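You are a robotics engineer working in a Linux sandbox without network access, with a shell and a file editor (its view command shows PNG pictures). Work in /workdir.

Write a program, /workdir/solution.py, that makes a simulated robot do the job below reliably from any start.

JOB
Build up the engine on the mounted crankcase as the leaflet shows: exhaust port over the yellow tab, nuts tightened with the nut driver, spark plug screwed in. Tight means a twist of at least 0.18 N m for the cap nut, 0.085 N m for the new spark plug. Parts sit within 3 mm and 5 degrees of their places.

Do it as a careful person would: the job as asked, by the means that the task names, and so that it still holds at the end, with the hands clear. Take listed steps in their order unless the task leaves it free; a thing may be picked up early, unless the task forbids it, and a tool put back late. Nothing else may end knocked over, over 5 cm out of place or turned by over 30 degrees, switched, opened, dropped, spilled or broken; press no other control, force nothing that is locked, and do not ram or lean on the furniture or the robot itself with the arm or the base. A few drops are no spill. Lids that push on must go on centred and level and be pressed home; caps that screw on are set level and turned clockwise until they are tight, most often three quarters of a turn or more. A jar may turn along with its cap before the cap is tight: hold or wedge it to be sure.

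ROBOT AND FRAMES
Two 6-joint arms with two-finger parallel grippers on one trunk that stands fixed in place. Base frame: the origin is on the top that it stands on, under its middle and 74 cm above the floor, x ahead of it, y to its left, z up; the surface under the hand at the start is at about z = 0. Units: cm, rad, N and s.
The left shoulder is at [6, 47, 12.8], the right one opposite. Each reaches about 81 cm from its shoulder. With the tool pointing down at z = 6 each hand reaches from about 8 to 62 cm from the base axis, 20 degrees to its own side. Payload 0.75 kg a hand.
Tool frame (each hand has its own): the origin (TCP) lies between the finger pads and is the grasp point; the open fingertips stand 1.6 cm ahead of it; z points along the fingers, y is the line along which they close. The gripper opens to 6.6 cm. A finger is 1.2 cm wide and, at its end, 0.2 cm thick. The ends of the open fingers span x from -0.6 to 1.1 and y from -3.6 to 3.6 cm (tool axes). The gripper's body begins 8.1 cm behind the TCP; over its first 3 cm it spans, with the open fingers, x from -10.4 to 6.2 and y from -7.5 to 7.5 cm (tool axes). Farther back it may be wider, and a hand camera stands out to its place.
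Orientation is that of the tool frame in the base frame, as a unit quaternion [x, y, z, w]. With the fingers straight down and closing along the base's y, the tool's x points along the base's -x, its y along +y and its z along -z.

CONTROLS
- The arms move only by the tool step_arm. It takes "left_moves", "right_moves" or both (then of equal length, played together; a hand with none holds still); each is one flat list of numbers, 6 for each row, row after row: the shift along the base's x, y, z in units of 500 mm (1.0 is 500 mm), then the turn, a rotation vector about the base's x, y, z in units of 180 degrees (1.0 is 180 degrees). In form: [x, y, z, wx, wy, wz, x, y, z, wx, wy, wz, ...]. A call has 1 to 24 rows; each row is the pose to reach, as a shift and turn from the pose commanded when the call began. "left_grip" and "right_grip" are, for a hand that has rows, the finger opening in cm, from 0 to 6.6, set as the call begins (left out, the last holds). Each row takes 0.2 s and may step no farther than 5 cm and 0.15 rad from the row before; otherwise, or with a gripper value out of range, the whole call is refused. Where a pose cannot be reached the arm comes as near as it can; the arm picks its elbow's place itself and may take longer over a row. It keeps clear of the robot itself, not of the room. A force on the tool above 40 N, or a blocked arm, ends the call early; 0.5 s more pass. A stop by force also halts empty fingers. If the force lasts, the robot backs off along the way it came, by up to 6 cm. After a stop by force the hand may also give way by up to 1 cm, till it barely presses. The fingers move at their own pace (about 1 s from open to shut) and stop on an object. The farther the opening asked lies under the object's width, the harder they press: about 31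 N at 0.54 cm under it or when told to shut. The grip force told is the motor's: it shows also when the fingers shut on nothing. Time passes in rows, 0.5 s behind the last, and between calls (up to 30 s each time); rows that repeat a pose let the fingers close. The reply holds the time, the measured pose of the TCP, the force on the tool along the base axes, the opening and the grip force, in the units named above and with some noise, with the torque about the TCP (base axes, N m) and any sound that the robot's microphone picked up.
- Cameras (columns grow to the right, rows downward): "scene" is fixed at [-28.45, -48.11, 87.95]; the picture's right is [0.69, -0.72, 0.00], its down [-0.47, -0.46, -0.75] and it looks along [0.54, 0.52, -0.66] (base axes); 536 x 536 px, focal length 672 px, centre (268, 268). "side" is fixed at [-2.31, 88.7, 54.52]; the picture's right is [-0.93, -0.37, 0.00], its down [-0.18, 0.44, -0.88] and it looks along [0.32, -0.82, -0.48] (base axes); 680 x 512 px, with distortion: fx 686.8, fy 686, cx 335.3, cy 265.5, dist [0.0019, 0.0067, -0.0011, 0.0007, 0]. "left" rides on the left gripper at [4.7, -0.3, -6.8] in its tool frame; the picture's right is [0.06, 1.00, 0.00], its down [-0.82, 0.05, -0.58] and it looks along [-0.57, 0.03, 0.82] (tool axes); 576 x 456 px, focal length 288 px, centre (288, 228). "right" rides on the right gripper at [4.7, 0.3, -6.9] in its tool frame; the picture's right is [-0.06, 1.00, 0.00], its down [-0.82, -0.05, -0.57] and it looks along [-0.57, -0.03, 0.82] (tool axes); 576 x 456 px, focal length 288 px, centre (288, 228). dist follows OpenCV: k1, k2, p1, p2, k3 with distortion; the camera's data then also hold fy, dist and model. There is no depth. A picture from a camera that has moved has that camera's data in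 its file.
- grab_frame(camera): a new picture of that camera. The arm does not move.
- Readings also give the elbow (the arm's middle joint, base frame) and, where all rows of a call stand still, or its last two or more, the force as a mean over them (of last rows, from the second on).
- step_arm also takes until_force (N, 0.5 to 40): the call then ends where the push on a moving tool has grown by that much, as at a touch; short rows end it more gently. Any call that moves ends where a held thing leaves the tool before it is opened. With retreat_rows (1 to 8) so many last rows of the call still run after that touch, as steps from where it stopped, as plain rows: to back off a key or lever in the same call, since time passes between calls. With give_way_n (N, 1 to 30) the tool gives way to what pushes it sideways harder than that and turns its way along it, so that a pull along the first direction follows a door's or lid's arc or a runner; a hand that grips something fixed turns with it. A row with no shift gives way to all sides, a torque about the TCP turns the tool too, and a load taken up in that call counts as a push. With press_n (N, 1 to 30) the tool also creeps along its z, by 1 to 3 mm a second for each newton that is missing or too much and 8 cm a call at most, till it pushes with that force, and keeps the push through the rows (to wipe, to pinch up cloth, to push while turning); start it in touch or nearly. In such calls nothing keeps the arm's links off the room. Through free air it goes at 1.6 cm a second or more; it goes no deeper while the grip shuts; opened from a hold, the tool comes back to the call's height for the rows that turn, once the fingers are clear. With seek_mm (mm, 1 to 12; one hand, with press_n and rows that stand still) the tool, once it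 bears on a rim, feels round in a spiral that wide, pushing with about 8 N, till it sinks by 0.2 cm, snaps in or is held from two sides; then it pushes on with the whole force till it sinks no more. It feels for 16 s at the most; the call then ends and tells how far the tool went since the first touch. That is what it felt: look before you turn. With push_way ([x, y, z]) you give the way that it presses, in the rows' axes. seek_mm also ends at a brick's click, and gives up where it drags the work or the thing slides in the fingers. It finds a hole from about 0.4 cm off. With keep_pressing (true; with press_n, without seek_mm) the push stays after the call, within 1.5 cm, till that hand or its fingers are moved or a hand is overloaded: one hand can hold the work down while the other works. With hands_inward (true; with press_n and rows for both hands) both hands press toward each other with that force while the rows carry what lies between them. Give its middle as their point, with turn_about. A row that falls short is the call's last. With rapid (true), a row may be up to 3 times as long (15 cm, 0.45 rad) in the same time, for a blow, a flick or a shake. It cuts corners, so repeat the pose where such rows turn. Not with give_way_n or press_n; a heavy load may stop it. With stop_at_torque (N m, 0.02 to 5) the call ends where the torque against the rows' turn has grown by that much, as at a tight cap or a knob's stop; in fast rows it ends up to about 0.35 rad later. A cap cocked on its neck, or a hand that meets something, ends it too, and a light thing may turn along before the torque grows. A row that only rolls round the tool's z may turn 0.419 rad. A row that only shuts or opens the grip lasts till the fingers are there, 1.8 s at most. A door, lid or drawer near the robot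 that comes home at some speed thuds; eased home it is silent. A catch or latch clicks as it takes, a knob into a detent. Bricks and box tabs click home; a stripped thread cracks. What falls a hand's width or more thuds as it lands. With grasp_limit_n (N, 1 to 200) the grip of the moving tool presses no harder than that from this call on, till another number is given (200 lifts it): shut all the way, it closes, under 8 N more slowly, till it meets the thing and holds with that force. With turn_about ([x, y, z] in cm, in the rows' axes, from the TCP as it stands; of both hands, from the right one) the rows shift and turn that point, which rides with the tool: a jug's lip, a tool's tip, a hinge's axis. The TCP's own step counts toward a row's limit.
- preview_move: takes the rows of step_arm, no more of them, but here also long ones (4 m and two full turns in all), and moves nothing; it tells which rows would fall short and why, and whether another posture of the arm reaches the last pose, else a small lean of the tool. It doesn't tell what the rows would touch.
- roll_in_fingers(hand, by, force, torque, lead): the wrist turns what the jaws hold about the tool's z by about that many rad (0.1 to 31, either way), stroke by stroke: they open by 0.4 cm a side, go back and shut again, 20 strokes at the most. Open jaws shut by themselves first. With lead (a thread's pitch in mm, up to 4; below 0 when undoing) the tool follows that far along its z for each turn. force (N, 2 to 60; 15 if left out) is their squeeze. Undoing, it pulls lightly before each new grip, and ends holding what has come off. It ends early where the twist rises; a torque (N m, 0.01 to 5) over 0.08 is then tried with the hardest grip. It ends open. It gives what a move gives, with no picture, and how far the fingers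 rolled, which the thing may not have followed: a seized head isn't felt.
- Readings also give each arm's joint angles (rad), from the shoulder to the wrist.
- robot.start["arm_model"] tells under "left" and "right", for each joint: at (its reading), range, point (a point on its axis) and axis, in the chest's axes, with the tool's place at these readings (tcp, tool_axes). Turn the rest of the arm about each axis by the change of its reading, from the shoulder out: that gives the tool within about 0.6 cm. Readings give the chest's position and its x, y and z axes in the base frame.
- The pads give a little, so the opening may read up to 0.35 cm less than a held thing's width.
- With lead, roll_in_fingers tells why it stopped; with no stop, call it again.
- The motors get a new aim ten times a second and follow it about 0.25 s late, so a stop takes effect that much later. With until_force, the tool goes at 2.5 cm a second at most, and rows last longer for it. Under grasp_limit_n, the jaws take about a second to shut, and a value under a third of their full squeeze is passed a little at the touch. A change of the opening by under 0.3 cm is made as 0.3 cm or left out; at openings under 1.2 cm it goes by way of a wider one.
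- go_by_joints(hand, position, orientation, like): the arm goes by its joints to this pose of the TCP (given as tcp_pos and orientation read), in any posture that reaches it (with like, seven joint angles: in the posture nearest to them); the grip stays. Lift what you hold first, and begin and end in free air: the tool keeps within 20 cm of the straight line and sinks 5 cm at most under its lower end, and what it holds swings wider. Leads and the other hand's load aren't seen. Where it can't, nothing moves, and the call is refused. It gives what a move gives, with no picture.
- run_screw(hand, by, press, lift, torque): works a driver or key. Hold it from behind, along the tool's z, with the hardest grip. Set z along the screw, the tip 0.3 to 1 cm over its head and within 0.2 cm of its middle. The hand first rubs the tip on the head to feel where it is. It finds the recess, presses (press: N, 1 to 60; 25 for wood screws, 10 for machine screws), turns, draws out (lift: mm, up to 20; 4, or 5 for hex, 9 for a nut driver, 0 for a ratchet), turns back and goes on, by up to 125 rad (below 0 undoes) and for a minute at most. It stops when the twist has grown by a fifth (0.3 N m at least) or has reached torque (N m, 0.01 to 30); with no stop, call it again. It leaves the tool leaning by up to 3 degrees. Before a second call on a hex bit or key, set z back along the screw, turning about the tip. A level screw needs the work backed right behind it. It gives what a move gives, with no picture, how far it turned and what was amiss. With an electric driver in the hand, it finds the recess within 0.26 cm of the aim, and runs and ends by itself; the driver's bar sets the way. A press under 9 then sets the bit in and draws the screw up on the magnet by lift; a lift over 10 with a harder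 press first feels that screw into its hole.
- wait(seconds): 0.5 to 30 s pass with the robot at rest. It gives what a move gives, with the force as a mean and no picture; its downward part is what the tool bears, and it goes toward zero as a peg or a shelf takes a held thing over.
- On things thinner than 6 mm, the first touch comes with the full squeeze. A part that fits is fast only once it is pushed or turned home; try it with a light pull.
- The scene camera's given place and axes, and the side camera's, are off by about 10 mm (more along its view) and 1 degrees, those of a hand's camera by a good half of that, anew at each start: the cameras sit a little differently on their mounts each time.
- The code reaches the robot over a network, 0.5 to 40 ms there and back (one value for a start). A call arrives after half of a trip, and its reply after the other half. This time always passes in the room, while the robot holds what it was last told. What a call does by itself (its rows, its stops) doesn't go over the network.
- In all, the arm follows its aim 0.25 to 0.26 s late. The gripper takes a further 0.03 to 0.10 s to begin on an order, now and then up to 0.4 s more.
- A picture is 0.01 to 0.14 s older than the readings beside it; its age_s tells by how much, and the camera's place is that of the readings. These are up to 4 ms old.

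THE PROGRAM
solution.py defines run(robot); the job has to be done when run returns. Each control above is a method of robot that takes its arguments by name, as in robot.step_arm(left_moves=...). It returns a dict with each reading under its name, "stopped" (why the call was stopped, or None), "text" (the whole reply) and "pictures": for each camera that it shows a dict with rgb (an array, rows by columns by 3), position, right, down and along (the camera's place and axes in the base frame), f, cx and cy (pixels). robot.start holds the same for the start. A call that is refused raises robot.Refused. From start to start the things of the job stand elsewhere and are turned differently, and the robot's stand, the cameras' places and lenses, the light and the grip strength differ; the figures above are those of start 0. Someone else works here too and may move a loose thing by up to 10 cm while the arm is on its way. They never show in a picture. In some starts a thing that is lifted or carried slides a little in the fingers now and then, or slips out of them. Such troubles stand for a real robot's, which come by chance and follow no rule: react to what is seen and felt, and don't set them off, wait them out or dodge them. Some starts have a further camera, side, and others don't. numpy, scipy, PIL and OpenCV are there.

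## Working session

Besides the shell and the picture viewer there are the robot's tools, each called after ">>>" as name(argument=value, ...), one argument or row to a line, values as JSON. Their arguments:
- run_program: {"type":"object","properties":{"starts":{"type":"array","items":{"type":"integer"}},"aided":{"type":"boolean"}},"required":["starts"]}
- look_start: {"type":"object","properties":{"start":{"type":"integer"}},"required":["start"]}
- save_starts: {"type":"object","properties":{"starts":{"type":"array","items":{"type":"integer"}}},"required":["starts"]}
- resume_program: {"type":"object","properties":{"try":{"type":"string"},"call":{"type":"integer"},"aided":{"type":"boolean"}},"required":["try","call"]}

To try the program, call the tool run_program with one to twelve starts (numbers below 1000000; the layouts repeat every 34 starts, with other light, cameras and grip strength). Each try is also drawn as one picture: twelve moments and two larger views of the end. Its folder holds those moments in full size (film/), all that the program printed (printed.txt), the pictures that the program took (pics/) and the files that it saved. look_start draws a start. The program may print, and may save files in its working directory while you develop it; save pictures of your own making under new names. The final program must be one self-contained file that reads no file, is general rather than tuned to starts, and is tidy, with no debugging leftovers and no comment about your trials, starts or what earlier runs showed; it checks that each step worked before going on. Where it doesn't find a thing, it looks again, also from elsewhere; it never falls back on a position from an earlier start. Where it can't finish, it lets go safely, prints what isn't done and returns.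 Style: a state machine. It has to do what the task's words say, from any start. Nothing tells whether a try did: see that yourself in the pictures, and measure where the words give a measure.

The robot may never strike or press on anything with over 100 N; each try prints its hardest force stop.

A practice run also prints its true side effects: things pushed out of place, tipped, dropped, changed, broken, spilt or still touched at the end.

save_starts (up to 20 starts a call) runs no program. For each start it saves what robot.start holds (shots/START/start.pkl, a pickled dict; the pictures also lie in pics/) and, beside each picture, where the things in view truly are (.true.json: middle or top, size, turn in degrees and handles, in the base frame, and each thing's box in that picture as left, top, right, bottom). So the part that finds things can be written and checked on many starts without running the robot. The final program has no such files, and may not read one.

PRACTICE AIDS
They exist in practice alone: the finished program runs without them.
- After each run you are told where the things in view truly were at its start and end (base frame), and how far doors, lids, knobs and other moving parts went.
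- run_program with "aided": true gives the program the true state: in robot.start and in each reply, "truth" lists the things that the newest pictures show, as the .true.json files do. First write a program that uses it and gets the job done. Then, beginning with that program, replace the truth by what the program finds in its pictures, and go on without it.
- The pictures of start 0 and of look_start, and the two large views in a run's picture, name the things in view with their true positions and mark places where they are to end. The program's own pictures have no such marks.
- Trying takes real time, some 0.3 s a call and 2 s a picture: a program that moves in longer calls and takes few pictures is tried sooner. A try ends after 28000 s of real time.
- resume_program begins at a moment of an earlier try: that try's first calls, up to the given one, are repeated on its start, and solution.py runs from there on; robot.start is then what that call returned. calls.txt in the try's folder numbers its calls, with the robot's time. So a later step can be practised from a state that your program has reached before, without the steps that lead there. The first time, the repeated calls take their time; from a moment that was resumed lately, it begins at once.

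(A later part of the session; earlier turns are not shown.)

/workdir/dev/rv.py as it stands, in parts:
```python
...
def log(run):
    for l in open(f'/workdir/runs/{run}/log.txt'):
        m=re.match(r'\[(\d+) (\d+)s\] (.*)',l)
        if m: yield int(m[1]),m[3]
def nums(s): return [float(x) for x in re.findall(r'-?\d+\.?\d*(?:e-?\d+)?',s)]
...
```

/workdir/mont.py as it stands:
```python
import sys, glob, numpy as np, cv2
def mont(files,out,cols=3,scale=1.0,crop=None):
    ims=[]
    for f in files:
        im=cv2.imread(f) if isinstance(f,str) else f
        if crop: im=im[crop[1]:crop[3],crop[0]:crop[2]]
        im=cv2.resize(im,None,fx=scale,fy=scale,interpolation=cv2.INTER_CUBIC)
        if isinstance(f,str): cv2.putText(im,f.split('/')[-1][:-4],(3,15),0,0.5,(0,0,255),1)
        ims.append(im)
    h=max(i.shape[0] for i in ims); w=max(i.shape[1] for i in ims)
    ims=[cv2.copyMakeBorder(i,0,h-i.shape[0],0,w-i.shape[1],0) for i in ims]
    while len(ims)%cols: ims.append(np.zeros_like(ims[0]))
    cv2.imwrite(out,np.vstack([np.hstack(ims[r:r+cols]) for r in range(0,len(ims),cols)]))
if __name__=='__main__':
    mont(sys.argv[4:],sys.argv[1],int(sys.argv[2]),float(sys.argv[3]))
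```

```bash
cd /workdir/dev; cat > w10.py <<'EOF'
from rv import *
for run in sys.argv[1:]:
    run='018_start'+run; print('\n=====',run); on=False; out=[]
    L=list(log(run))
    for i,(n,l) in enumerate(L):
        if l.startswith('== take'): print('\n',n,l[8:],end=': ')
        if l.startswith('in hand') and 'truth' in L[i-1][1]:
            t=nums(L[i-1][1]); v=nums(l)
            print('%d:%.1f/%.1f(%.2f)'%(n,t[-1]-t[2],v[2],v[6]),end=' ')
EOF
python3 w10.py 12 32 25 9 24 | cut -c1-900
```

```text
===== 018_start12

 79 fit the base gasket: 86:-0.0/0.0(0.94) 91:-0.1/-0.0(0.93) 99:-0.1/-0.0(0.88) 
 120 fit the barrel: 131:-0.1/-0.0(0.95) 134:0.6/0.7(0.92) 137:-0.1/0.0(0.90) 
 149 fit the head gasket: 156:0.0/0.0(0.96) 
 163 fit the head gasket: 170:0.0/0.0(0.96) 175:0.6/0.6(0.95) 187:0.0/0.0(0.81) 
 194 fit the head: 204:0.0/-0.0(0.84) 207:0.3/0.4(0.86) 214:-0.1/-0.0(0.87) 
 225 start cap nut 1: 235:0.1/0.0(0.87) 240:0.0/-0.0(0.98) 
 259 start cap nut 2: 267:-0.0/-0.0(0.67) 270:-0.1/0.0(0.91) 
 291 start cap nut 3: 298:-0.0/-0.0(0.92) 301:0.2/0.0(0.81) 
 317 start cap nut 4: 324:-0.1/-0.0(0.92) 327:-0.0/0.0(0.93) 
 339 tighten cap nut 1: 347:-0.0/0.0(0.65) 350:0.3/-0.2(0.67) 359:0.3/-0.0(0.66) 371:0.4/-0.0(0.69) 387:0.4/-0.1(0.68) 399:0.4/-0.1(0.68) 412:0.7/0.1(0.68) 426:0.4/-0.1(0.65) 439:0.3/-0.1(0.63) 451:0.2/-0.0(0.65) 454:0.3/-0.0(0.60) 465:0.2/-0.3(0.63) 468:0.3/-0.0(0.62) 478:0.2/-0.2(0.62) 481:0.2/-0.0(0.67) 493:0.2/-0.1(0.63) 497:0.1/-0.0(0.68) 500:0.2/-0.0(0.57) 511:0.1/-0.3(0.61) 514:0.1/-0.0(0.63) 524:0.4/-0.1(0.56) 527:0.1/-0.0(0.64) 537:0.0/-0.1(0.72) 
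 540 tighten cap nut 2: 549:-0.0/0.0(0.62) 552:-0.1/0.1(0.67) 564:-0.1/0.0(0.63) 576:-0.2/-0.1(0.71) 589:-0.2/-0.0(0.67) 603:-0.1/-0.0(0.65) 620:-0.1/-0.0(0.64) 631:-0.1/-0.0(0.67) 646:-0.1/-0.0(0.64) 651:-0.1/-0.1(0.66) 654:-0.1/-0.0(0.72) 664:-0.1/-0.1(0.74) 
 667 tighten cap nut 3: 679:-0.0/0.0(0.66) 681:-0.2/-0.0(0.68) 686:-0.2/0.0(0.67) 700:-0.2/-0.0(0.69) 713:-0.2/-0.0(0.76) 729:-0.1/-0.1(0.74) 739:-0.2/-0.0(0.73) 750:-0.2/-0.1(0.71) 765:-0.2/-0.1(0.75) 778:-0.1/-0.3(0.72) 781:-0.2/-0.0(0.67) 787:-0.1/-0.1(0.69) 
 790 tighten cap nut 4: 798:-0.1/0.1(0.69) 801:-0.2/0.0(0.74) 811:-0.1/-0.0(0.75) 825:-0.2/-0.1(0.72) 839:-0.2/-0.1(0.74) 854:-0.1/-0.1(0.72) 869:-0.1/-0.0(0.71) 879:0.3/-0.2(0.63) 894:0.4/-0.2(0.68) 906:0.3/-0.1(0.68) 
 942 put the driver back: 950:-0.1/0.1(0.88) 954:-0.1/-0.0(0.93) 1001:-0.2/-0.1(0.83) 1011:-0.0/0.0(0.88) 1024:-0.1/-0.0(0.90) 1041:-0.2/0.2(0.64) 1057:-0.3/-0.1(0.68) 1103:-0.3/0.0(0.75) 1162:-0.8/-2.2(0.38) 1165:-0.8/-1.9(0.56) 1170:-0.7/-0.4(0.85) 1182:-0.1/-0.0(0.81) 
 1194 screw in the spark plug: 1208:-0.1/-0.1(0.70) 1211:0.0/-0.0(0.71) 
 1222 screw in the spark plug: 1234:0.0/-0.0(0.73) 1238:0.1/-0.0(0.50) 1246:-0.1/-0.0(0.50) 1256:-0.1/-0.0(0.55) 1258:-0.2/0.0(0.54) 1267:-0.2/-0.0(0.53) 
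===== 018_start32

 80 fit the base gasket: 88:-0.0/-0.0(0.91) 92:-0.0/0.0(0.92) 98:-0.0/-0.0(0.88) 
 111 fit the barrel: 124:-0.1/-0.0(0.94) 129:0.4/0.5(0.87) 139:0.0/0.0(0.92) 
 153 fit the head gasket: 162:-0.1/-0.0(0.94) 
 178 fit the head gasket: 185:0.0/0.1(0.93) 188:0.0/0.0(0.92) 196:-0.0/-0.0(0.88) 
 205 fit the head: 219:-0.0/-0.0(0.79) 222:0.1/0.0(0.80) 227:-0.1/-0.0(0.82) 
 238 start cap nut 1: 249:0.0/-0.1(0.73) 252:0.0/-0.0(0.75) 263:0.0/0.0(0.83) 
 283 start cap nut 2: 293:0.1/-0.0(0.69) 297:0.0/0.0(0.69) 
 320 start cap nut 3: 330:0.1/-0.1(0.54) 334:0.1/-0.0(0.87) 
 355 start cap nut 4: 369:0.0/-0.0(0.86) 374:0.2/-0.0(0.83) 378:0.3/-0.0(0.89) 382:0.3/-0.2(0.65) 
 395 start cap nut 4: 405:-0.0/-0.0(0.87) 408:0.3/0.0(0.81) 411:0.1/0.1(0.64) 
 433 start cap nut 4: 440:0.0/-0.0(0.55) 443:0.1/-0.0(0.80) 
 459 tighten cap nut 1: 468:0.0/0.0(0.59) 472:-0.1/0.0(0.57) 484:-0.1/-0.0(0.58) 499:-0.1/-0.1(0.60) 515:-0.2/-0.1(0.64) 530:0.3/-0.3(0.53) 543:0.4/-0.2(0.56) 553:0.3/-0.4(0.53) 567:0.2/-0.3(0.55) 578:0.2/-0.3(0.57) 582:0.2/-0.0(0.56) 592:0.1/-0.1(0.75) 595:-0.0/-0.0(0.73) 607:-0.1/0.0(0.72) 610:-0.1/-0.1(0.73) 623:-0.1/-0.1(0.71) 627:-0.1/-0.1(0.69) 629:-0.1/-0.0(0.70) 642:-0.1/-0.0(0.71) 645:-0.2/-0.1(0.67) 654:-0.2/-0.1(0.69) 657:-0.1/-0.1(0.69) 669:-0.2/-0.0(0.70) 672:-0.1/-0.1(0.70) 680:-0.1/-0.1(0.73) 684:-0.1/-0.1(0.73) 686:-0.1/-0.0(0.72) 694:-0.1/-0.1(0.72) 697:-0.2/-0.1(0.75) 707:-0.1/-0.1(0.70) 710:-0.1/-0.1(0.74) 723:-0.2/0.0(0.71) 726:-0.1/-0.2(0.74) 733:-0.2/-0.0(0.71) 737:-0.2/-0.2(0.70) 741:0.3/0.2(0.67) 
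 749 tighten cap nut 1: 757:0.0/0.1(0.75) 760:-0.0/0.0(0.61) 768:-0.1/-0.1(0.62) 
 771 tighten cap nut 2: 779:0.1/0.2(0.60) 781:-0.1/-0.0(0.63) 789:-0.1/-0.0(0.62) 805:-0.1/-0.0(0.56) 821:-0.1/0.0(0.60) 836:-0.1/-0.0(0.60) 852:-0.1/-0.0(0.60) 865:-0.1/-0.0(0.55) 878:-0.1/-0.0(0.58) 883:-0.1/-0.0(0.63) 
 887 tighten cap nut 3: 895:0.0/0.1(0.63) 898:-0.1/0.0(0.53) 911:-0.1/0.0(0.56) 921:-0.1/-0.0(0.55) 937:-0.1/-0.1(0.55) 951:0.2/0.3(0.57) 960:-0.1/-0.0(0.60) 969:-0.0/-0.0(0.57) 983:0.0/0.1(0.58) 996:-0.1/-0.1(0.64) 999:-0.0/-0.0(0.58) 1007:-0.1/-0.0(0.64) 1010:-0.1/-0.0(0.63) 1020:-0.1/-0.1(0.66) 1023:-0.0/-0.1(0.61) 1031:-0.2/-0.2(0.63) 1035:-0.1/-0.0(0.59) 1038:-0.1/0.1(0.67) 1050:-0.1/-0.1(0.59) 
 1053 tighten cap nut 4: 1061:-0.1/0.0(0.70) 1064:-0.1/0.0(0.63) 1073:-0.1/0.0(0.65) 1088:0.7/-0.0(0.54) 1107:0.6/-0.1(0.60) 1123:0.5/-0.1(0.56) 1138:0.4/-0.3(0.56) 1152:0.4/-0.2(0.59) 1166:0.3/-0.3(0.52) 1171:0.2/-0.3(0.55) 1174:0.3/-0.0(0.47) 1185:0.2/-0.1(0.49) 1188:0.2/-0.2(0.53) 1198:0.1/-0.2(0.51) 1201:0.4/-0.1(0.56) 1209:0.1/-0.7(0.52) 1213:0.1/-0.0(0.51) 1216:0.1/-0.1(0.54) 1224:-0.1/0.3(0.70) 1227:-0.1/0.1(0.67) 1237:-0.1/-0.2(0.69) 1240:-0.1/0.0(0.64) 1249:-0.1/-0.2(0.70) 1252:-0.1/0.0(0.66) 1262:-0.1/-0.1(0.75) 
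 1293 put the driver back: 1303:-0.1/-0.0(0.59) 1306:0.1/-0.0(0.61) 1352:0.0/-0.1(0.62) 1368:0.1/0.0(0.64) 1381:0.0/-0.0(0.61) 1391:0.0/0.0(0.60) 1405:-0.0/-0.0(0.61) 1417:0.0/-0.0(0.58) 
 1426 screw in the spark plug: 1436:0.1/-0.0(0.68) 1440:0.1/0.1(0.73) 
===== 018_start25

 74 fit the base gasket: 81:0.1/0.0(0.84) 86:0.0/0.0(0.87) 96:0.0/-0.0(0.79) 
 107 fit the barrel: 121:-0.1/-0.2(0.88) 125:0.5/0.5(0.90) 136:-0.0/0.0(0.94) 
 148 fit the head gasket: 155:0.0/-0.0(0.89) 160:0.0/-0.0(0.96) 166:0.0/-0.0(0.89) 
 173 fit the head: 181:-0.1/0.0(0.83) 184:0.0/-0.0(0.81) 191:0.0/0.0(0.84) 
 202 start cap nut 1: 212:0.0/0.0(0.84) 217:0.1/-0.0(0.66) 
 244 start cap nut 2: 253:0.0/0.1(0.75) 256:-0.0/-0.0(0.73) 
 275 start cap nut 2: 286:0.1/-0.0(0.80) 290:0.2/-0.0(0.74) 
 310 start cap nut 3: 319:-0.0/-0.1(0.73) 323:0.1/0.1(0.90) 
 345 start cap nut 4: 354:0.0/-0.0(0.73) 359:0.1/-0.0(0.92) 
 379 tighten cap nut 1: 391:-0.0/-0.1(0.67) 395:-0.1/-0.0(0.60) 408:-0.0/-0.1(0.60) 425:-0.1/-0.1(0.61) 435:0.2/-0.2(0.50) 444:0.3/-0.2(0.53) 461:0.3/-0.3(0.54) 476:0.2/-0.2(0.48) 494:0.1/-0.1(0.46) 504:-0.0/-0.2(0.52) 507:-0.1/-0.3(0.66) 517:-0.1/-0.7(0.74) 
 520 tighten cap nut 2: 532:-0.1/0.0(0.68) 536:-0.2/-0.0(0.65) 549:-0.1/0.0(0.66) 564:-0.1/-0.0(0.67) 580:-0.1/-0.0(0.65) 591:-0.1/-0.1(0.67) 600:-0.1/-0.0(0.69) 615:-0.1/-0.0(0.66) 631:-0.1/-0.0(0.65) 641:-0.1/-0.0(0.79) 
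 644 tighten cap nut 3: 651:0.3/-0.3(0.60) 654:0.5/0.0(0.58) 668:0.5/-0.0(0.57) 685:0.4/-0.1(0.61) 697:0.4/-0.1(0.64) 710:0.3/-0.1(0.62) 725:0.3/-0.3(0.60) 740:0.2/-0.2(0.57) 753:0.4/-0.1(0.56) 762:0.2/-0.6(0.61) 765:0.2/0.2(0.71) 776:-0.1/-0.0(0.72) 
 779 tighten cap nut 4: 789:-0.1/0.0(0.76) 792:-0.1/0.0(0.72) 805:-0.2/0.0(0.74) 823:-0.1/-0.0(0.70) 833:-0.1/0.0(0.73) 848:-0.1/-0.0(0.72) 858:-0.1/0.0(0.72) 870:-0.1/-0.0(0.74) 882:-0.1/0.0(0.75) 894:0.0/-0.1(0.74) 897:-0.1/-0.0(0.73) 907:-0.1/-0.2(0.68) 910:-0.1/-0.0(0.69) 917:-0.2/-0.2(0.70) 
 972 put the driver back: 984:-0.0/-0.0(0.82) 987:0.1/0.1(0.96) 1031:-0.0/-0.1(0.97) 1046:0.0/0.0(0.95) 1058:0.0/0.0(0.95) 1069:-0.0/-0.1(0.94) 1080:-0.0/-0.0(0.96) 1106:0.0/-0.0(0.84) 
 1116 screw in the spark plug: 1128:0.1/0.1(0.65) 1132:0.1/-0.1(0.81) 1144:0.2/-0.0(0.82) 1155:0.2/-0.0(0.79) 
===== 018_start9

 81 fit the base gasket: 88:-0.1/-0.0(0.80) 91:0.2/0.3(0.88) 95:0.0/-0.0(0.82) 
 109 fit the barrel: 121:-0.0/-0.0(0.85) 124:0.0/-0.0(0.80) 133:-0.0/-0.0(0.80) 
 146 fit the head gasket: 154:0.0/0.0(0.85) 157:0.0/0.0(0.89) 165:-0.1/-0.0(0.78) 
 172 fit the head: 180:-0.0/0.0(0.77) 184:-0.0/0.0(0.75) 192:-0.1/-0.0(0.78) 
 203 start cap nut 1: 213:0.1/-0.0(0.87) 218:0.3/0.0(0.84) 
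 242 start cap nut 2: 253:0.1/0.0(0.86) 256:0.1/-0.0(0.93) 
 280 start cap nut 3: 294:0.0/-0.0(0.81) 299:0.2/0.0(0.58) 
 318 start cap nut 4: 327:-0.1/-0.0(0.79) 331:-0.1/-0.0(0.80) 
 347 tighten cap nut 1: 356:2.8/-0.2(0.25) 359:2.6/-0.9(0.35) 361:2.6/0.5(0.36) 374:2.4/0.1(0.25) 385:2.4/-0.5(0.27) 400:2.4/-0.5(0.27) 414:2.4/-0.5(0.26) 430:2.4/-0.5(0.28) 443:2.4/-1.4(0.28) 454:2.7/-0.0(0.25) 467:2.8/-1.1(0.20) 
 524 tighten cap nut 1: 535:0.1/0.1(0.81) 541:-0.1/0.0(0.94) 551:-0.0/-0.0(0.88) 
 554 tighten cap nut 2: 565:-0.0/0.0(0.60) 569:-0.1/0.0(0.67) 578:-0.1/-0.0(0.65) 591:-0.1/0.0(0.64) 604:-0.1/0.0(0.65) 621:-0.1/0.0(0.61) 633:-0.1/0.0(0.59) 647:-0.1/0.0(0.62) 657:-0.1/0.0(0.66) 668:-0.1/0.0(0.67) 
 672 tighten cap nut 3: 680:-0.1/-0.0(0.58) 683:-0.1/0.1(0.57) 694:-0.2/-0.0(0.57) 710:-0.1/-0.0(0.63) 720:-0.1/-0.1(0.65) 732:-0.1/-0.0(0.59) 746:-0.1/-0.0(0.56) 758:-0.1/-0.0(0.57) 767:-0.2/-0.3(0.57) 780:-0.1/-0.3(0.61) 783:-0.0/0.0(0.63) 789:-0.1/-0.3(0.57) 792:-0.1/0.0(0.66) 803:-0.1/-0.0(0.61) 
 806 tighten cap nut 4: 814:0.0/-0.1(0.58) 817:-0.1/0.0(0.59) 829:-0.1/0.0(0.55) 847:0.3/-0.2(0.44) 859:0.4/-0.2(0.49) 875:0.3/-0.3(0.50) 892:0.2/-0.3(0.54) 909:0.2/-0.7(0.51) 927:0.2/-0.1(0.66) 930:-0.0/0.0(0.66) 938:-0.0/-0.1(0.58) 943:-0.0/-0.1(0.62) 952:-0.1/-0.2(0.60) 
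 1012 put the driver back: 1023:-0.1/-0.0(0.73) 1026:0.0/0.0(0.92) 1070:0.0/0.0(0.85) 1083:-0.0/0.0(0.86) 1100:-0.1/-0.0(0.89) 1114:-0.1/0.0(0.91) 1131:-0.0/0.0(0.81) 1143:-0.0/0.0(0.78) 
 1152 screw in the spark plug: 1162:0.0/-0.0(0.78) 1165:0.1/-0.0(0.79) 
 1175 screw in the spark plug: 1188:-0.0/0.0(0.70) 1193:0.1/0.0(0.69) 1195:-0.0/0.0(0.69) 
===== 018_start24

 80 fit the base gasket: 87:0.0/0.0(0.85) 91:-0.1/0.0(0.79) 101:0.0/-0.0(0.84) 
 112 fit the barrel: 124:-0.1/-0.0(0.93) 127:0.6/0.7(0.90) 137:-0.0/-0.0(0.89) 
 149 fit the head gasket: 157:0.1/0.0(0.89) 162:-0.0/0.0(0.96) 175:-0.1/-0.0(0.94) 
 183 fit the head: 192:-0.0/-0.0(0.86) 197:0.7/0.7(0.84) 206:-0.0/0.0(0.91) 
 215 start cap nut 1: 224:-0.0/0.0(0.64) 227:0.3/0.0(0.86) 
 250 start cap nut 2: 260:0.0/-0.0(0.81) 264:0.0/0.0(0.73) 
 283 start cap nut 3: 291:-0.0/0.0(0.83) 295:0.0/-0.0(0.87) 
 315 start cap nut 4: 324:0.0/0.0(0.83) 328:0.1/-0.0(0.79) 
 341 tighten cap nut 1: 349:2.5/-1.2(0.20) 352:2.5/-1.2(0.26) 370:2.5/-0.7(0.24) 391:2.4/-1.4(0.26) 410:2.4/0.3(0.29) 427:2.3/0.0(0.31) 444:2.0/0.0(0.31) 461:1.8/-0.1(0.34) 476:1.7/-0.0(0.34) 486:1.5/-0.0(0.31) 489:1.4/0.1(0.36) 502:1.4/0.2(0.31) 505:1.2/-0.2(0.35) 520:1.2/-0.1(0.31) 523:1.3/0.1(0.37) 534:1.0/0.1(0.29) 538:1.0/0.0(0.39) 540:0.9/-0.0(0.36) 552:0.9/0.1(0.31) 555:0.9/0.1(0.40) 565:0.9/0.6(0.34) 568:0.7/-0.1(0.54) 583:0.6/-1.7(0.59) 586:0.2/-0.1(0.88) 589:-0.1/0.1(0.83) 596:-0.1/-0.2(0.84) 
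 599 tighten cap nut 2: 611:1.1/0.2(0.35) 613:0.9/-0.1(0.45) 624:1.0/0.3(0.54) 636:0.5/-0.1(0.49) 655:0.4/-0.2(0.53) 671:0.4/-0.1(0.51) 686:0.4/0.0(0.50) 699:0.5/-0.1(0.50) 715:0.6/0.0(0.50) 724:0.3/-0.0(0.56) 728:0.4/-0.0(0.48) 737:0.3/-0.3(0.50) 740:0.3/-0.1(0.55) 753:0.2/-0.4(0.56) 756:0.2/0.0(0.56) 765:0.2/-0.1(0.53) 769:0.2/0.2(0.54) 771:0.2/-0.2(0.56) 780:0.2/0.2(0.71) 783:-0.1/0.0(0.79) 793:-0.1/-0.3(0.72) 
 796 tighten cap nut 3: 804:-0.0/0.1(0.65) 807:-0.2/-0.0(0.75) 817:-0.2/0.0(0.72) 831:-0.2/-0.1(0.71) 841:-0.1/-0.2(0.70) 855:-0.1/-0.1(0.70) 869:-0.1/-0.1(0.70) 880:-0.1/-0.1(0.64) 894:-0.1/-0.3(0.66) 900:-0.1/-0.2(0.63) 903:-0.1/-0.0(0.67) 912:-0.1/-0.2(0.66) 
 915 tighten cap nut 4: 924:-0.1/0.0(0.64) 927:-0.1/-0.1(0.56) 940:-0.1/-0.0(0.52) 954:-0.1/-0.1(0.60) 970:-0.2/-0.1(0.67) 987:-0.1/-0.1(0.67) 1003:-0.2/-0.1(0.70) 1017:0.1/-0.1(0.67) 1032:-0.1/-0.1(0.70) 1040:-0.1/-0.0(0.66) 
 1104 put the driver back: 1115:-0.1/-0.1(0.87) 1120:-0.1/-0.0(0.96) 1123:-0.0/-0.0(0.95) 1125:-0.1/-0.0(0.97) 1128:-0.1/-0.0(0.95) 1130:-0.1/-0.0(0.97) 1133:-0.1/-0.0(0.96) 1138:-0.1/-0.0(0.91) 
 1146 put the driver back: 1154:-0.1/0.1(0.75) 1157:-0.1/-0.0(0.81) 1160:-0.0/0.0(0.81) 1163:-0.1/0.0(0.66) 1201:-0.1/-0.1(0.70) 1215:0.2/0.3(0.62) 1228:-0.2/0.0(0.62) 1242:-0.1/-0.1(0.66) 1259:-0.1/-0.0(0.68) 1305:-0.3/-0.4(0.80) 1309:-0.1/0.0(0.74) 1369:-0.2/-0.1(0.65) 1372:-0.2/-0.2(0.69) 1375:-0.1/-0.1(0.72) 
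 1387 screw in the spark plug: 1395:0.0/-0.0(0.68) 
 1416 screw in the spark plug: 
 1424 screw in the spark plug: 
```

```bash
cd /workdir; ls; wc -l src/*; ls runs | tail -30; cat dev/lg.sh; cat dev/y1.py; cat dev/y2.py
```

```text
__pycache__
build.py
dev
mont.py
pics
runs
shots
solution.py
src
start0
view
   117 src/a_geometry.py
   246 src/b_arm.py
   126 src/c_view.py
   147 src/d_calibrate.py
   123 src/e_outline.py
   146 src/f_things.py
    77 src/g_find.py
   120 src/h_plan.py
   162 src/i_scene.py
   130 src/j_plan.py
   200 src/k_cell.py
   314 src/l_hands.py
   171 src/m_job.py
  2079 total
016_start27
016_start30
016_start31
016_start32
016_start4
016_start8
017_start0
017_start1
017_start10
017_start11
017_start13
017_start2
017_start22
017_start23
017_start26
017_start31
017_start5
017_start8
018_start12
018_start14
018_start18
018_start24
018_start25
018_start3
018_start30
018_start32
018_start4
018_start6
018_start7
018_start9
#!/bin/bash
# lg.sh RUN START FROM TO
awk -v a=$3 -v b=$4 '{n=substr($1,2)+0; if(n>=a&&n<=b) print}' /workdir/runs/$1_start$2/log.txt | grep -v "${5:- miss \| back \[}" | cut -c1-${W:-180}
"""the whole job under the harness"""
from harness import *
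import glob
KEY={'base gasket':'base gasket','barrel':'barrel','head gasket':'head gasket','head':'cylinder head','spark plug':'plug','nut driver':'teal'}
def hook(E,job,rob):
    look=E.Arm.look
    def l(s):
        v=look(s)
        if job.steps and job.hands.engine_error:
            th=job.step.thing; key=KEY.get(th.name,'cap nut'); h=job.hands.hold; p=h.where if h else th.pose
            T=[t for t in getattr(rob,'last_truth',[]) if key in t['name']]
            if p is not None and T:
                t=min(T,key=lambda t:E.norm(np.array(t['centre'])-p(th.centre)))
                rob.trace('   truth',t['centre'],t['foot_top_z'],'yaw',t['yaw'],'tilt',t.get('tilt'),'mine',p(th.centre))
            else: rob.trace('   look')
        return v
    E.Arm.look=l
    adv=E.Job.advance; find=E.Job.find
    def advance(s):
        nxt=adv(s); snap(s,rob,'%d'%(14-len(s.steps)),nxt.__name__); return nxt
    E.Job.advance=advance
    sv=E.Job.survey
    def survey(s):
        nxt=sv(s); pickle.dump(strip(s,rob),open('views.pkl','wb')) if False else None; s.hands.views=[]; snap(s,rob,'0','find'); return nxt
    E.Job.survey=survey
def snap(job,rob,name,state):
    for a in job.hands.arms: a.robot=None
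    r,job.refused=job.refused,None
    try: pickle.dump((job,rob.n,state),open(f'snap_{name}.pkl','wb'))
    finally:
        job.refused=r
        for a in job.hands.arms: a.robot=rob
    rob.trace('SNAP',name,'call',rob.n,'real %.0f'%(time.time()-rob.t0))
def start(robot,resume=None):
    E=load_module()
    if resume:
        job,n,state=pickle.load(open(resume,'rb')); rob=Proxy(robot,n); job.refused=robot.Refused
        for a in job.hands.arms: a.robot=rob
        fresh=E.Scene()
        for a,b in zip(job.scene.things,fresh.things):
            pose=a.pose; a.__dict__.update(b.__dict__); a.pose=pose
        job.steps=E.leaflet_steps(job.scene)[-len(job.steps):]
    else:
        rob=Proxy(robot); job=E.Job(rob); state='survey'
    E.trace=rob.trace; record_moves(E); hook(E,job,rob)
    return E,job,rob,state
def limits(E,job,rob,minutes,tries=4):
    E.TRIES=tries; gu=E.Job.give_up; fn=E.Job.find
    def give_up(s):
        n=len(s.steps); nxt=gu(s)
        if len(s.steps)==n and 1<n<=10: s.steps=s.steps[-1:]; s.failures=0; s.tight=False; return s.find
        return nxt
    E.Job.give_up=give_up
    tr=E.trace
    def trace(*a):
        tr(*a)
        if a[0]=='==' and time.time()-rob.t0>60*minutes: raise TimeUp()
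    E.trace=trace
class TimeUp(Exception): pass
def run(robot):
    E,job,rob,state=start(robot); limits(E,job,rob,60)
    try: job.run(getattr(job,state))
    except TimeUp: rob.trace('TIME UP')
    except Exception: rob.trace(traceback.format_exc()); raise
"""experiment: ways into the nut and the stand"""
from y1 import *
import y1
G={}
def pattern(E,kind):
    """rows of (dx,dy,tiltx,tilty,yaw) and the overshoot"""
    D=E.DEG
    def wig(n,a,per): return a*D*np.sin(2*np.pi*np.arange(1,n+1)/per)
    def spiral(n,r,loops,r0=0):
        s=np.arange(1,n+1)/n; rad=(r0+(r-r0)*s)*np.minimum(1,(1-s)*n/3); return rad*np.cos(2*np.pi*loops*s),rad*np.sin(2*np.pi*loops*s)
    z=np.zeros
    if kind=='B': n=12; return np.c_[z(n),z(n),z(n),z(n),-np.arange(1,n+1)*5*D],.4
    if kind=='C': n=20; return np.c_[np.c_[spiral(n,.22,2.2,.05)],z(n),z(n),wig(n,9,5)],.4
    if kind=='D': n=20; return np.c_[z(n),z(n),z(n),z(n),wig(n,12,20/3)],.4
    if kind=='E': n=20; return np.c_[np.c_[spiral(n,.2,2.2,.12)],z(n),z(n),wig(n,9,5)],.7
    if kind=='G': n=40; return np.c_[np.c_[spiral(n,.38,3.4,.08)],z(n),z(n),wig(n,9,5)],.3
    if kind=='H': n=20; return np.c_[z(n),z(n),np.c_[spiral(n,3.5*D,1.7,3*D)],wig(n,7,5)],.4
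    if kind=='S': n=20; return np.c_[np.c_[spiral(n,.4,2.2,.1)],z(n),z(n),wig(n,9,5)],.25
def rub(E,H,seat,height,rows):
    hold,arm=H.hold,H.hold.arm; base=seat.raised(height)
    path=[arm.joints_for(base.moved([r[0],r[1],0],r[2:])@hold.pose.inv()) for r in rows]
    st=arm.follow(path,rest=1,rapid=True)
    if st: arm.anchor()
    return bool(st)
def fresh(E,H,place,seat,direct=False):
    H.hold.arm.lift(H.hold.tool_for(seat,place.depth+E.HOVER),.5)
    before=H.hold.pose; planned,view=H.carry(place); seat=H.sight(place,planned,view)
    ch=before.to(H.hold.pose); E.trace('XCH',ch[:3],ch[3:]/E.DEG)
    return seat,view
def xnut(H,place,seat,attempt):
    E=G['E']; hold=H.hold; k=H.scene.nuts.index(place.base)
    if k not in G['done']:
        G['done'].add(k); order='CDEGH'; order=order[k:]+order[:k]+'B'
        for i,kind in enumerate(order):
            seat,view=fresh(E,H,place,seat)
            fit=E.fit_outline([view],place.base.shape,seat,E.vec(.1,.1,.03,0,0,.05),(4,3,2,2)); d=seat.to(fit.pose)
            direct=(i+k)%2==1 and fit.share>.4
            if direct: seat=seat.moved(d[:3]*(1,1,0))
            for h in(1.,.45): H.poise(seat,place.depth+h)
            rows,over=pattern(E,kind); height=1.17-over
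            z0=H.probe(seat,height)+height; st=rub(E,H,seat,height,rows); z1=hold.where.p[2]-seat.p[2]; f1=hold.arm.force[2]
            if kind=='B': seat=seat@E.upright(0*E.Z,-60*E.DEG)
            z2=H.probe(seat,.3)+.3
            R=hold.arm.tool.R
            E.trace('XNUT',k,kind,int(direct),'z',z0,z1,z2,'f',f1,'stop',int(st),'fit',d[:3],d[5]/E.DEG,fit.share,fit.count,'end',seat.to(hold.where)[:2],'pitch',np.arcsin(R[2,0])/E.DEG,'y',R[:2,1],hold.arm.side)
        seat,view=fresh(E,H,place,seat)
        for h in(1.,.45): H.poise(seat,place.depth+h)
    return E.Hands.engage(H,place,seat,attempt)
def xstand(H,place,seat,attempt):
    E=G['E']; hold=H.hold; arm=hold.arm
    if 'stand' not in G['done']:
        G['done'].add('stand')
        for aside in E.PECKS[:7]:
            aim=seat.moved(aside)
            arm.glide(hold.tool_for(aim,place.depth+.35),.4,[hold.tool_for(E.Pose(np.r_[hold.where.p[:2],seat.p[2]],seat.R),place.depth+.35)]); H.poise(aim,place.depth+.35)
            S=[]
            for deep in(.3,.6,.9):
                S.append(H.probe(aim,place.depth-deep))
                if S[-1]>.25: break
            E.trace('XPECK',aside[:2],np.array(S),seat.to(hold.where)[:2],'f',arm.force[2])
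        for i,kind in enumerate('SHSH'):
            seat,view=fresh(E,H,place,seat); E.trace('XSTAND truth',[(t['centre'],t['yaw']) for t in getattr(H.arms[0].robot,'last_truth',[]) if 'stand' in t['name']])
            off=.25*np.array([np.cos(i*2+G['n']),np.sin(i*2+G['n']),0])*(i>1); aim=seat.moved(off)
            for h in(1.,.45): H.poise(aim,place.depth+h)
            rows,over=pattern(E,kind); height=place.depth-.3
            z0=H.probe(aim,height)+height; st=rub(E,H,aim,height,rows); z1=hold.where.p[2]-seat.p[2]; z2=H.probe(aim,place.depth-.7)+place.depth-.7
            E.trace('XHOLE',kind,off[:2],'z',z0,z1,z2,'stop',int(st),'end',seat.to(hold.where)[:2],'pitch',np.arcsin(arm.tool.R[2,0])/E.DEG)
        seat,view=fresh(E,H,place,seat); E.trace('XSTAND truth',[(t['centre'],t['yaw']) for t in getattr(H.arms[0].robot,'last_truth',[]) if 'stand' in t['name']])
        for h in(1.,.45): H.poise(seat,place.depth+h)
    return E.Hands.peck(H,place,seat,attempt)
def install(E,job,n=0):
    G.update(E=E,done=set(),n=n)
    for i,st in enumerate(job.steps):
        if st.place.entry is E.Hands.engage:
            st.place.entry=xnut
            if st.place.base is not job.scene.nuts[3]: job.steps[i]=st._replace(torque=0.,travel=0.)
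        if st.place.entry is E.Hands.peck: st.place.entry=xstand
def run(robot):
    E,job,rob,state=start(robot); limits(E,job,rob,85,5); install(E,job,int(100*robot.start["left_tcp_pos"][0]))
    try: job.run(getattr(job,state))
    except TimeUp: rob.trace('TIME UP')
    except Exception: rob.trace(traceback.format_exc()); raise
```

```bash
cd /workdir; cat src/l_hands.py
```

```text
# ----------------------------------------------------------------------------- handling things

STUD_END = Shape(turned((0.345, NUT_SEAT - STUD_TOP), (0.335, 0)), gap=0.08)
SIXTH, MOST_TURNS, WRIST_FRICTION = np.pi / 3, 9, 0.1
# Where to try for a hole: at the aim, then on two rings round it.
PECKS = [0 * X] + [radius * turn((k + shift) * SIXTH * Z) @ X for radius, shift in ((0.2, 0), (0.36, 0.5)) for k in (0, 3, 1, 4, 2, 5)]


class Strokes:
    """A hand at the plug, or at the driver that stands on a nut. Angles count clockwise from where strokes begin."""

    def __init__(self, arm, first, span, grasp, thing):
        self.arm, self.first, self.span, self.grasp = arm, first, span, grasp
        self.opening, self.origin = thing.opening(grasp), first @ grasp.tool.inv()
        self.pace = 0.4 if first.R[2, 2] < -0.99 else 0.22

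    def hand(self, angle):
        return about(self.origin.p, -angle) @ self.first

    def angle_of(self, pose):
        return wrap(self.origin.yaw - pose.yaw - self.span / 2) + self.span / 2

    @property
    def held(self):
        return self.arm.tool @ self.grasp.tool.inv()

    @property
    def angle(self):
        return self.angle_of(self.held)

    def turn_to(self, angle, pace, **options):
        return self.arm.twist(self.hand(self.angle), self.origin.p, angle - self.angle, pace, **options)

    def go_to(self, angle):
        """Opens the fingers and takes them round the thing."""
        if self.turn_to(angle, self.pace, grip=self.opening, wait=2):
            raise Trouble("the %s hand was stopped between two strokes" % self.arm.side)

    def stroke(self, torque):
        """Turns the thing with a light grip. Returns whether the torque has ended the stroke."""
        stopped = self.turn_to(self.span, self.pace, grip=0, wait=3, grasp_limit_n=12, stop_at_torque=torque)
        trace("stroke", self.angle / DEG, self.hand(self.angle).to(self.arm.tool)[:3], self.arm.width, self.arm.torque, self.arm.force)
        if abs(self.arm.width - self.grasp.width) > 0.5:
            raise Trouble("the fingers lost what they were turning")
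        return bool(stopped)

    def tighten(self, torque):
        """Grips anew and hard, and turns by small steps. Returns whether the torque has been reached."""
        arm, begin = self.arm, self.angle
        begin -= SIXTH * (begin > max(self.span - 30 * DEG, SIXTH))
        arm.set_grip(self.opening)
        arm.anchor()
        self.turn_to(begin, 0.14)
        arm.lower(self.hand(begin), TIP, 0.08)
        arm.set_grip(0, 200)
        for angle in begin + np.arange(2, 31, 2) * DEG:
            if arm.follow([arm.joints_for(self.hand(angle))], rest=1):
                raise Trouble("the %s hand was stopped as it tightened" % arm.side)
            trace("tighten", (angle - begin) / DEG, "lag", (angle - self.angle) / DEG, "M", arm.torque, arm.width, arm.force)
            if arm.torque > torque:
                arm.glide(self.hand(self.angle - 1.5 * DEG))
                return True
        return False


class Hands(Lookout):
    """Takes things, puts them in their places, and screws them home."""

    def planner(self, thing):
        return Planner(self.scene, self.arms, thing)

    # taking and letting go

    def hover_over(self, arm, thing, tool, opening):
        """Brings the open hand over a thing, and measures the thing from there."""
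        self.travel(arm, over(arm, tool, self.scene.rise_over(thing, tool) + HOVER), opening)
        if not self.confirm(thing, [arm.look()], tilt=0.02):
            raise Trouble("the %s is not where it was" % thing.name)

    def reach_round(self, arm, thing, tool, opening):
        """Lowers the open fingers round a thing."""
        self.around = arm, thing, opening
        rise = self.scene.rise_over(thing, tool)
        heights = [rise + HOVER, rise + 0.5] + [rise / 2] * int(1.4 < rise < 5) + [0]
        for start, end in zip(heights, heights[1:]):
            *via, pose = shaft(arm, tool, start, end)
            arm.lower(pose, TIP, thing.grip.slack / 6 if end else 0.12, via)

    def let_go(self):
        """Opens the fingers that are round a thing, and raises them."""
        (arm, thing, opening), self.around, self.hold = self.around, None, None
        tool = arm.tool
        arm.set_grip(opening, 200)
        rise = self.scene.rise_over(thing, tool) + HOVER
        if rise > 0:
            *via, pose = shaft(arm, tool, 0, rise, 0.8)
            arm.lift(pose, 1.2, via)

    def take(self, thing, arm, grasp):
        self.hover_over(arm, thing, thing.pose @ grasp.tool, thing.opening(grasp))
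        self.reach_round(arm, thing, thing.pose @ grasp.tool, thing.opening(grasp))
        arm.set_grip(0, thing.grip.squeeze)
        trace("gripped", arm.width, grasp.width, arm.tool.to(thing.pose @ grasp.tool)[:3])
        if not thing.grip.widths[0] - 0.4 < arm.width < grasp.width + 0.15:
            raise Trouble("the fingers did not close on the %s as they should" % thing.name)
        self.hold = Hold(arm, thing)
        self.lift_out()

    def lift_out(self):
        """Lifts the held thing straight up till it is free."""
        hold = self.hold
        height = self.scene.lift_for(hold.thing, hold.where)
        if height > 0.2:
            hold.arm.lift(hold.arm.tool.raised(height), 0.7)
        self.check_hold()

    def still_holds(self):
        return self.hold is not None and self.hold.arm.width > self.hold.thing.grip.widths[0] - 0.45

    def check_hold(self):
        """Measures how the held thing lies in the fingers. Returns the view, with that thing masked."""
        hold, thing = self.hold, self.hold.thing
        if not self.still_holds():
            raise Trouble("the %s slipped out of the fingers" % thing.name)
        view, pads = hold.arm.look(), hold.pose(thing.grip.height * Z)

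        def fit_from(guess, reaches=(6, 4, 2.5, 2) if thing.small else (16, 12, 8, 6, 4, 2.5, 2)):
            return fit_outline([view], thing.shape, view.tool @ guess, thing.grip.play, reaches, view.tool.R @ hold.axes)

        guesses = [hold.pose.moved(shift * hold.axes[:, 0]) for shift in (0.2, -0.2)]
        guesses += [hold.pose @ upright(0 * Z, SIXTH / 2)] * (thing.turns == 6)
        guesses += [Pose(pads, turn(angle * DEG * Y)) @ Pose(-pads) @ hold.pose for angle in (8, -8, 16, -16, 24, -24, 32, -32, 40, -40)]
        best = max(fit_from(hold.pose, (4, 2.5, 2)), fit_from(hold.pose), key=lambda fit: fit.merit)
        for fit in map(fit_from, guesses if thing.small or best.share < 0.7 else []):
            if fit.merit > 1.15 * best.merit:
                best = fit
        change = hold.pose.to(view.tool.inv() @ best.pose)
        trace("in hand", change[:3], change[3:] / DEG, best.share, best.count, hold.arm.width)
        if best.share > 0.3:
            hold.pose = view.tool.inv() @ best.pose
        view.paint(view.free, (view.tool @ hold.pose)(thing.points), 0)
        return view

    # putting

    def put(self, place):
        """Carries the held thing to a place, sets it in and lets go. Returns the arm."""
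        hold, arm, thing = self.hold, self.hold.arm, self.hold.thing
        for attempt in range(4):
            planned, view = self.carry(place)
            seat = self.sight(place, planned, view)
            for height in (1.0, 0.45):
                self.poise(seat, place.depth + height, 0.05 if place.depth else 0.2)
            if place.entry(self, place, seat, attempt) if place.entry else self.slide_home(place, seat):
                thing.pose = upright(planned.p, hold.where.yaw) if place.entry and thing.turns == 6 else planned
                trace("released", seat.to(hold.where)[:3])
                self.let_go()
                return arm
            arm.lift(hold.tool_for(seat, place.depth + HOVER), 0.5)
        raise Trouble("the %s does not go into its place" % thing.name)

    def carry(self, place):
        """Brings the held thing over a seat of the place. Returns that seat, and a view from there."""
        hold, planner, height = self.hold, self.planner(self.hold.thing), place.depth + HOVER
        for _ in range(3):
            cost, seat = planner.best_seat(hold.arm, hold.grasp, place)
            if cost == np.inf:
                break
            trace("carry", cost)
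            self.travel(hold.arm, hold.tool_for(seat, height))
            view = self.check_hold()
            if planner.putting(hold.arm, hold.grasp, place, seat) < cost + 2 and norm(seat.raised(height).to(hold.where)[:3]) < 1.5:
                return seat, view
        raise Trouble("the %s can't be put in its place as it is held" % hold.thing.name)

    def sight(self, place, seat, view):
        """Where a seat is for the hand that took the view."""
        scene = self.scene
        if place.base is None:
            return seat
        if place.base is scene.stand:
            before = scene.stand.pose
            if not self.confirm(scene.stand, [view], 0.5):
                scene.follow_supports(Chart([view], before.p[:2] - 15, before.p[:2] + 15, 0.12))
                raise Trouble("the driver's stand is not where it was")
            return scene.stand.pose @ before.inv() @ seat
        error = self.engine_error[view.arm.side]
        if seat.p[2] > NUT_SEAT - 0.3:
            fit = fit_outline([view], scene.head.shape, error @ scene.head.pose, vec(0.15, 0.15, 0.1, 0.003, 0.003, 0.02))
            trace("head", (error @ scene.head.pose).to(fit.pose)[:3], (error @ scene.head.pose).to(fit.pose)[5] / DEG, fit.share, fit.count)
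            if fit.share > 0.35 and fit.count > 40:
                error = fit.pose @ scene.head.pose.inv()
        seat = error @ seat
        if self.hold.thing in scene.nuts:
            end = upright(seat.p + (STUD_TOP - place.poses[0].p[2]) * Z)
            fit = fit_outline([view], STUD_END, end, vec(0.06, 0.06, 0.01, 0, 0, 0), (3, 2, 2))
            trace("stud", end.to(fit.pose)[:3], fit.share, fit.count)
            seat = seat.moved(end.to(fit.pose)[:3] * (fit.share > 0.5))
        return seat

    def poise(self, seat, height, within=0.05):
        """Brings the held thing down to a height over its seat, and centres it."""
        self.hold.arm.lower(self.hold.tool_for(seat, height), self.hold.pose.p, within)

    def probe(self, seat, height, step=0.3, **options):
        """Pushes the held thing down toward a height over its seat. Returns by how much it stays higher."""
        hold = self.hold
        if hold.arm.glide(hold.tool_for(seat, height), step, rest=1, **options):
            hold.arm.anchor()
        trace("probe", seat.to(hold.where)[:3], "asked", height, hold.arm.force)
        return hold.where.p[2] - seat.p[2] - height

    def slip_on(self, place, seat, attempt):
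        """Sets the held thing on the studs, or into a wide hole; after two misses the hand feels round for the way in."""
        hold = self.hold
        if self.probe(seat, place.depth - 0.65) > 0.4 and attempt > 1:
            hold.arm.press(7, seek_mm=4)
            seat = seat.moved(seat.to(hold.where)[:3] * (1, 1, 0))
        if not hold.thing.small:
            self.check_hold()
        return hold.where.p[2] < seat.p[2] + place.depth - 0.3 and self.slide_home(place, seat, firmly=not hold.thing.small)

    def start_thread(self, place, seat, attempt):
        """Presses a nut lightly on its stud and turns it till it catches."""
        arm = self.hold.arm
        tool = self.hold.tool_for(seat, self.probe(seat, -0.1) - 0.48)
        if arm.glide(tool, 0.3) or arm.twist(tool, seat.p, place.twist, 0.1, rest=1):
            arm.anchor()
        trace("entered", seat.to(self.hold.where)[:3], arm.force)
        return self.resists_pull()

    def resists_pull(self):
        """Tries with a light pull whether a thread has caught."""
        arm, low = self.hold.arm, self.hold.arm.tool
        for height, force in ((0.4, 13), (0.8, 11)):
            stopped = arm.glide(low.raised(height), 0.4, rest=1)
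            trace("pulled", height, arm.tool.p[2] - low.p[2], arm.force, arm.width)
            if stopped or arm.force[2] < -force:
                break
            if arm.tool.p[2] - low.p[2] > 0.25:
                return False
        arm.anchor()
        return True

    def engage(self, place, seat, attempt):
        """Twists the driver's socket on a nut till it drops over it."""
        hold, arm = self.hold, self.hold.arm
        self.probe(seat, 0.8)
        if arm.twist(hold.tool_for(seat, 0.8), seat.p, place.twist, 0.1, 1.1, rest=1):
            arm.anchor()
        return self.stands_in(seat)

    def peck(self, place, seat, attempt):
        """Tries the driver at the stand's hole, and at points round it, till it sinks in."""
        hold, arm = self.hold, self.hold.arm
        for aside in PECKS[:7 + 6 * attempt]:
            aim = seat.moved(aside)
            if aside.any():
                arm.glide(hold.tool_for(aim, place.depth + 0.35), 0.4, [arm.tool.raised(0.3)])
                self.poise(aim, place.depth + 0.35)
            if all(self.probe(aim, place.depth - deep) < 0.25 for deep in (0.3, 0.6, 0.9)):
                return self.slide_home(place, aim) and self.stands_in(aim)
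        return False

    def stands_in(self, seat):
        """Looks whether the held driver has really got down to its seat, and has not turned in the fingers."""
        self.check_hold()
        miss = seat.to(self.hold.where)
        trace("stands in", miss[:3], miss[3:] / DEG)
        return norm(miss[:2]) < 0.6 and miss[2] < 0.55 and self.hold.where.tilt < 7 * DEG

    def slide_home(self, place, seat, firmly=False):
        """Guides the held thing down to its seat, if firmly then with a push where it sticks. Returns whether it got there."""
        hold, thin = self.hold, self.hold.thing in self.scene.gaskets
        last = max(seat.p[2] - hold.tool_for(seat, 0)(finger_points(0))[:, 2].min(), 0) if thin else -0.15
        for height in [*np.arange(place.depth - 1.8, last + 0.5, -1.3), last]:
            short = self.probe(seat, height, 0.5)
            if short > 0.3:
                short = self.probe(seat, height, 0.5, insist=True)
            if short > 0.45 and firmly:
                hold.arm.press(8, seek_mm=3)
                short = hold.where.p[2] - seat.p[2] - height
            if short > 0.5:
                return False
            hold.arm.settle(hold.tool_for(seat, height), hold.pose.p, 0.1 if thin else 0.25, tries=2)
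        return True

    # screwing

    def screw(self, thing, seat, torque):
        """Turns the plug, or the driver that stands on a nut, down to its seat and tight. Returns the arm."""
        arm, first, span, grasp = self.planner(thing).strokes(seat)
        strokes = Strokes(arm, Pose(self.engine_error[arm.side](seat.p) - seat.p) @ first, span, grasp, thing)
        rise = self.scene.rise_over(thing, first) + HOVER
        gate = min(np.linspace(0, span, 13), key=lambda angle: 0.1 * angle + max(
            strain(arm, pose) + 3 * pose.R[2, 2] for pose in shaft(arm, strokes.hand(angle), 0, rise, 2.5)))
        self.hover_over(arm, thing, strokes.hand(gate), strokes.opening)
        trace("standing", (thing.pose.p - strokes.origin.p), thing.pose.tilt / DEG, arm.side, span / DEG, np.arccos(-first.R[2, 2]) / DEG)
        self.reach_round(arm, thing, strokes.hand(gate), strokes.opening)
        flats, turned_by = strokes.angle_of(thing.pose), 0.0
        while turned_by < MOST_TURNS * 2 * np.pi:
            begin = wrap(flats - 26 * DEG, SIXTH) + 26 * DEG
            strokes.go_to(begin)
            tight = strokes.stroke(0.6 * torque) and strokes.tighten(1.25 * torque + WRIST_FRICTION)
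            flats, turned_by = strokes.angle, turned_by + strokes.angle - begin
            if tight:
                trace("tight after", turned_by / DEG)
                thing.pose = upright(seat.p, strokes.held.yaw)
                strokes.go_to(gate)
                self.let_go()
                return arm
        raise Trouble("the %s does not get tight" % thing.name)
```

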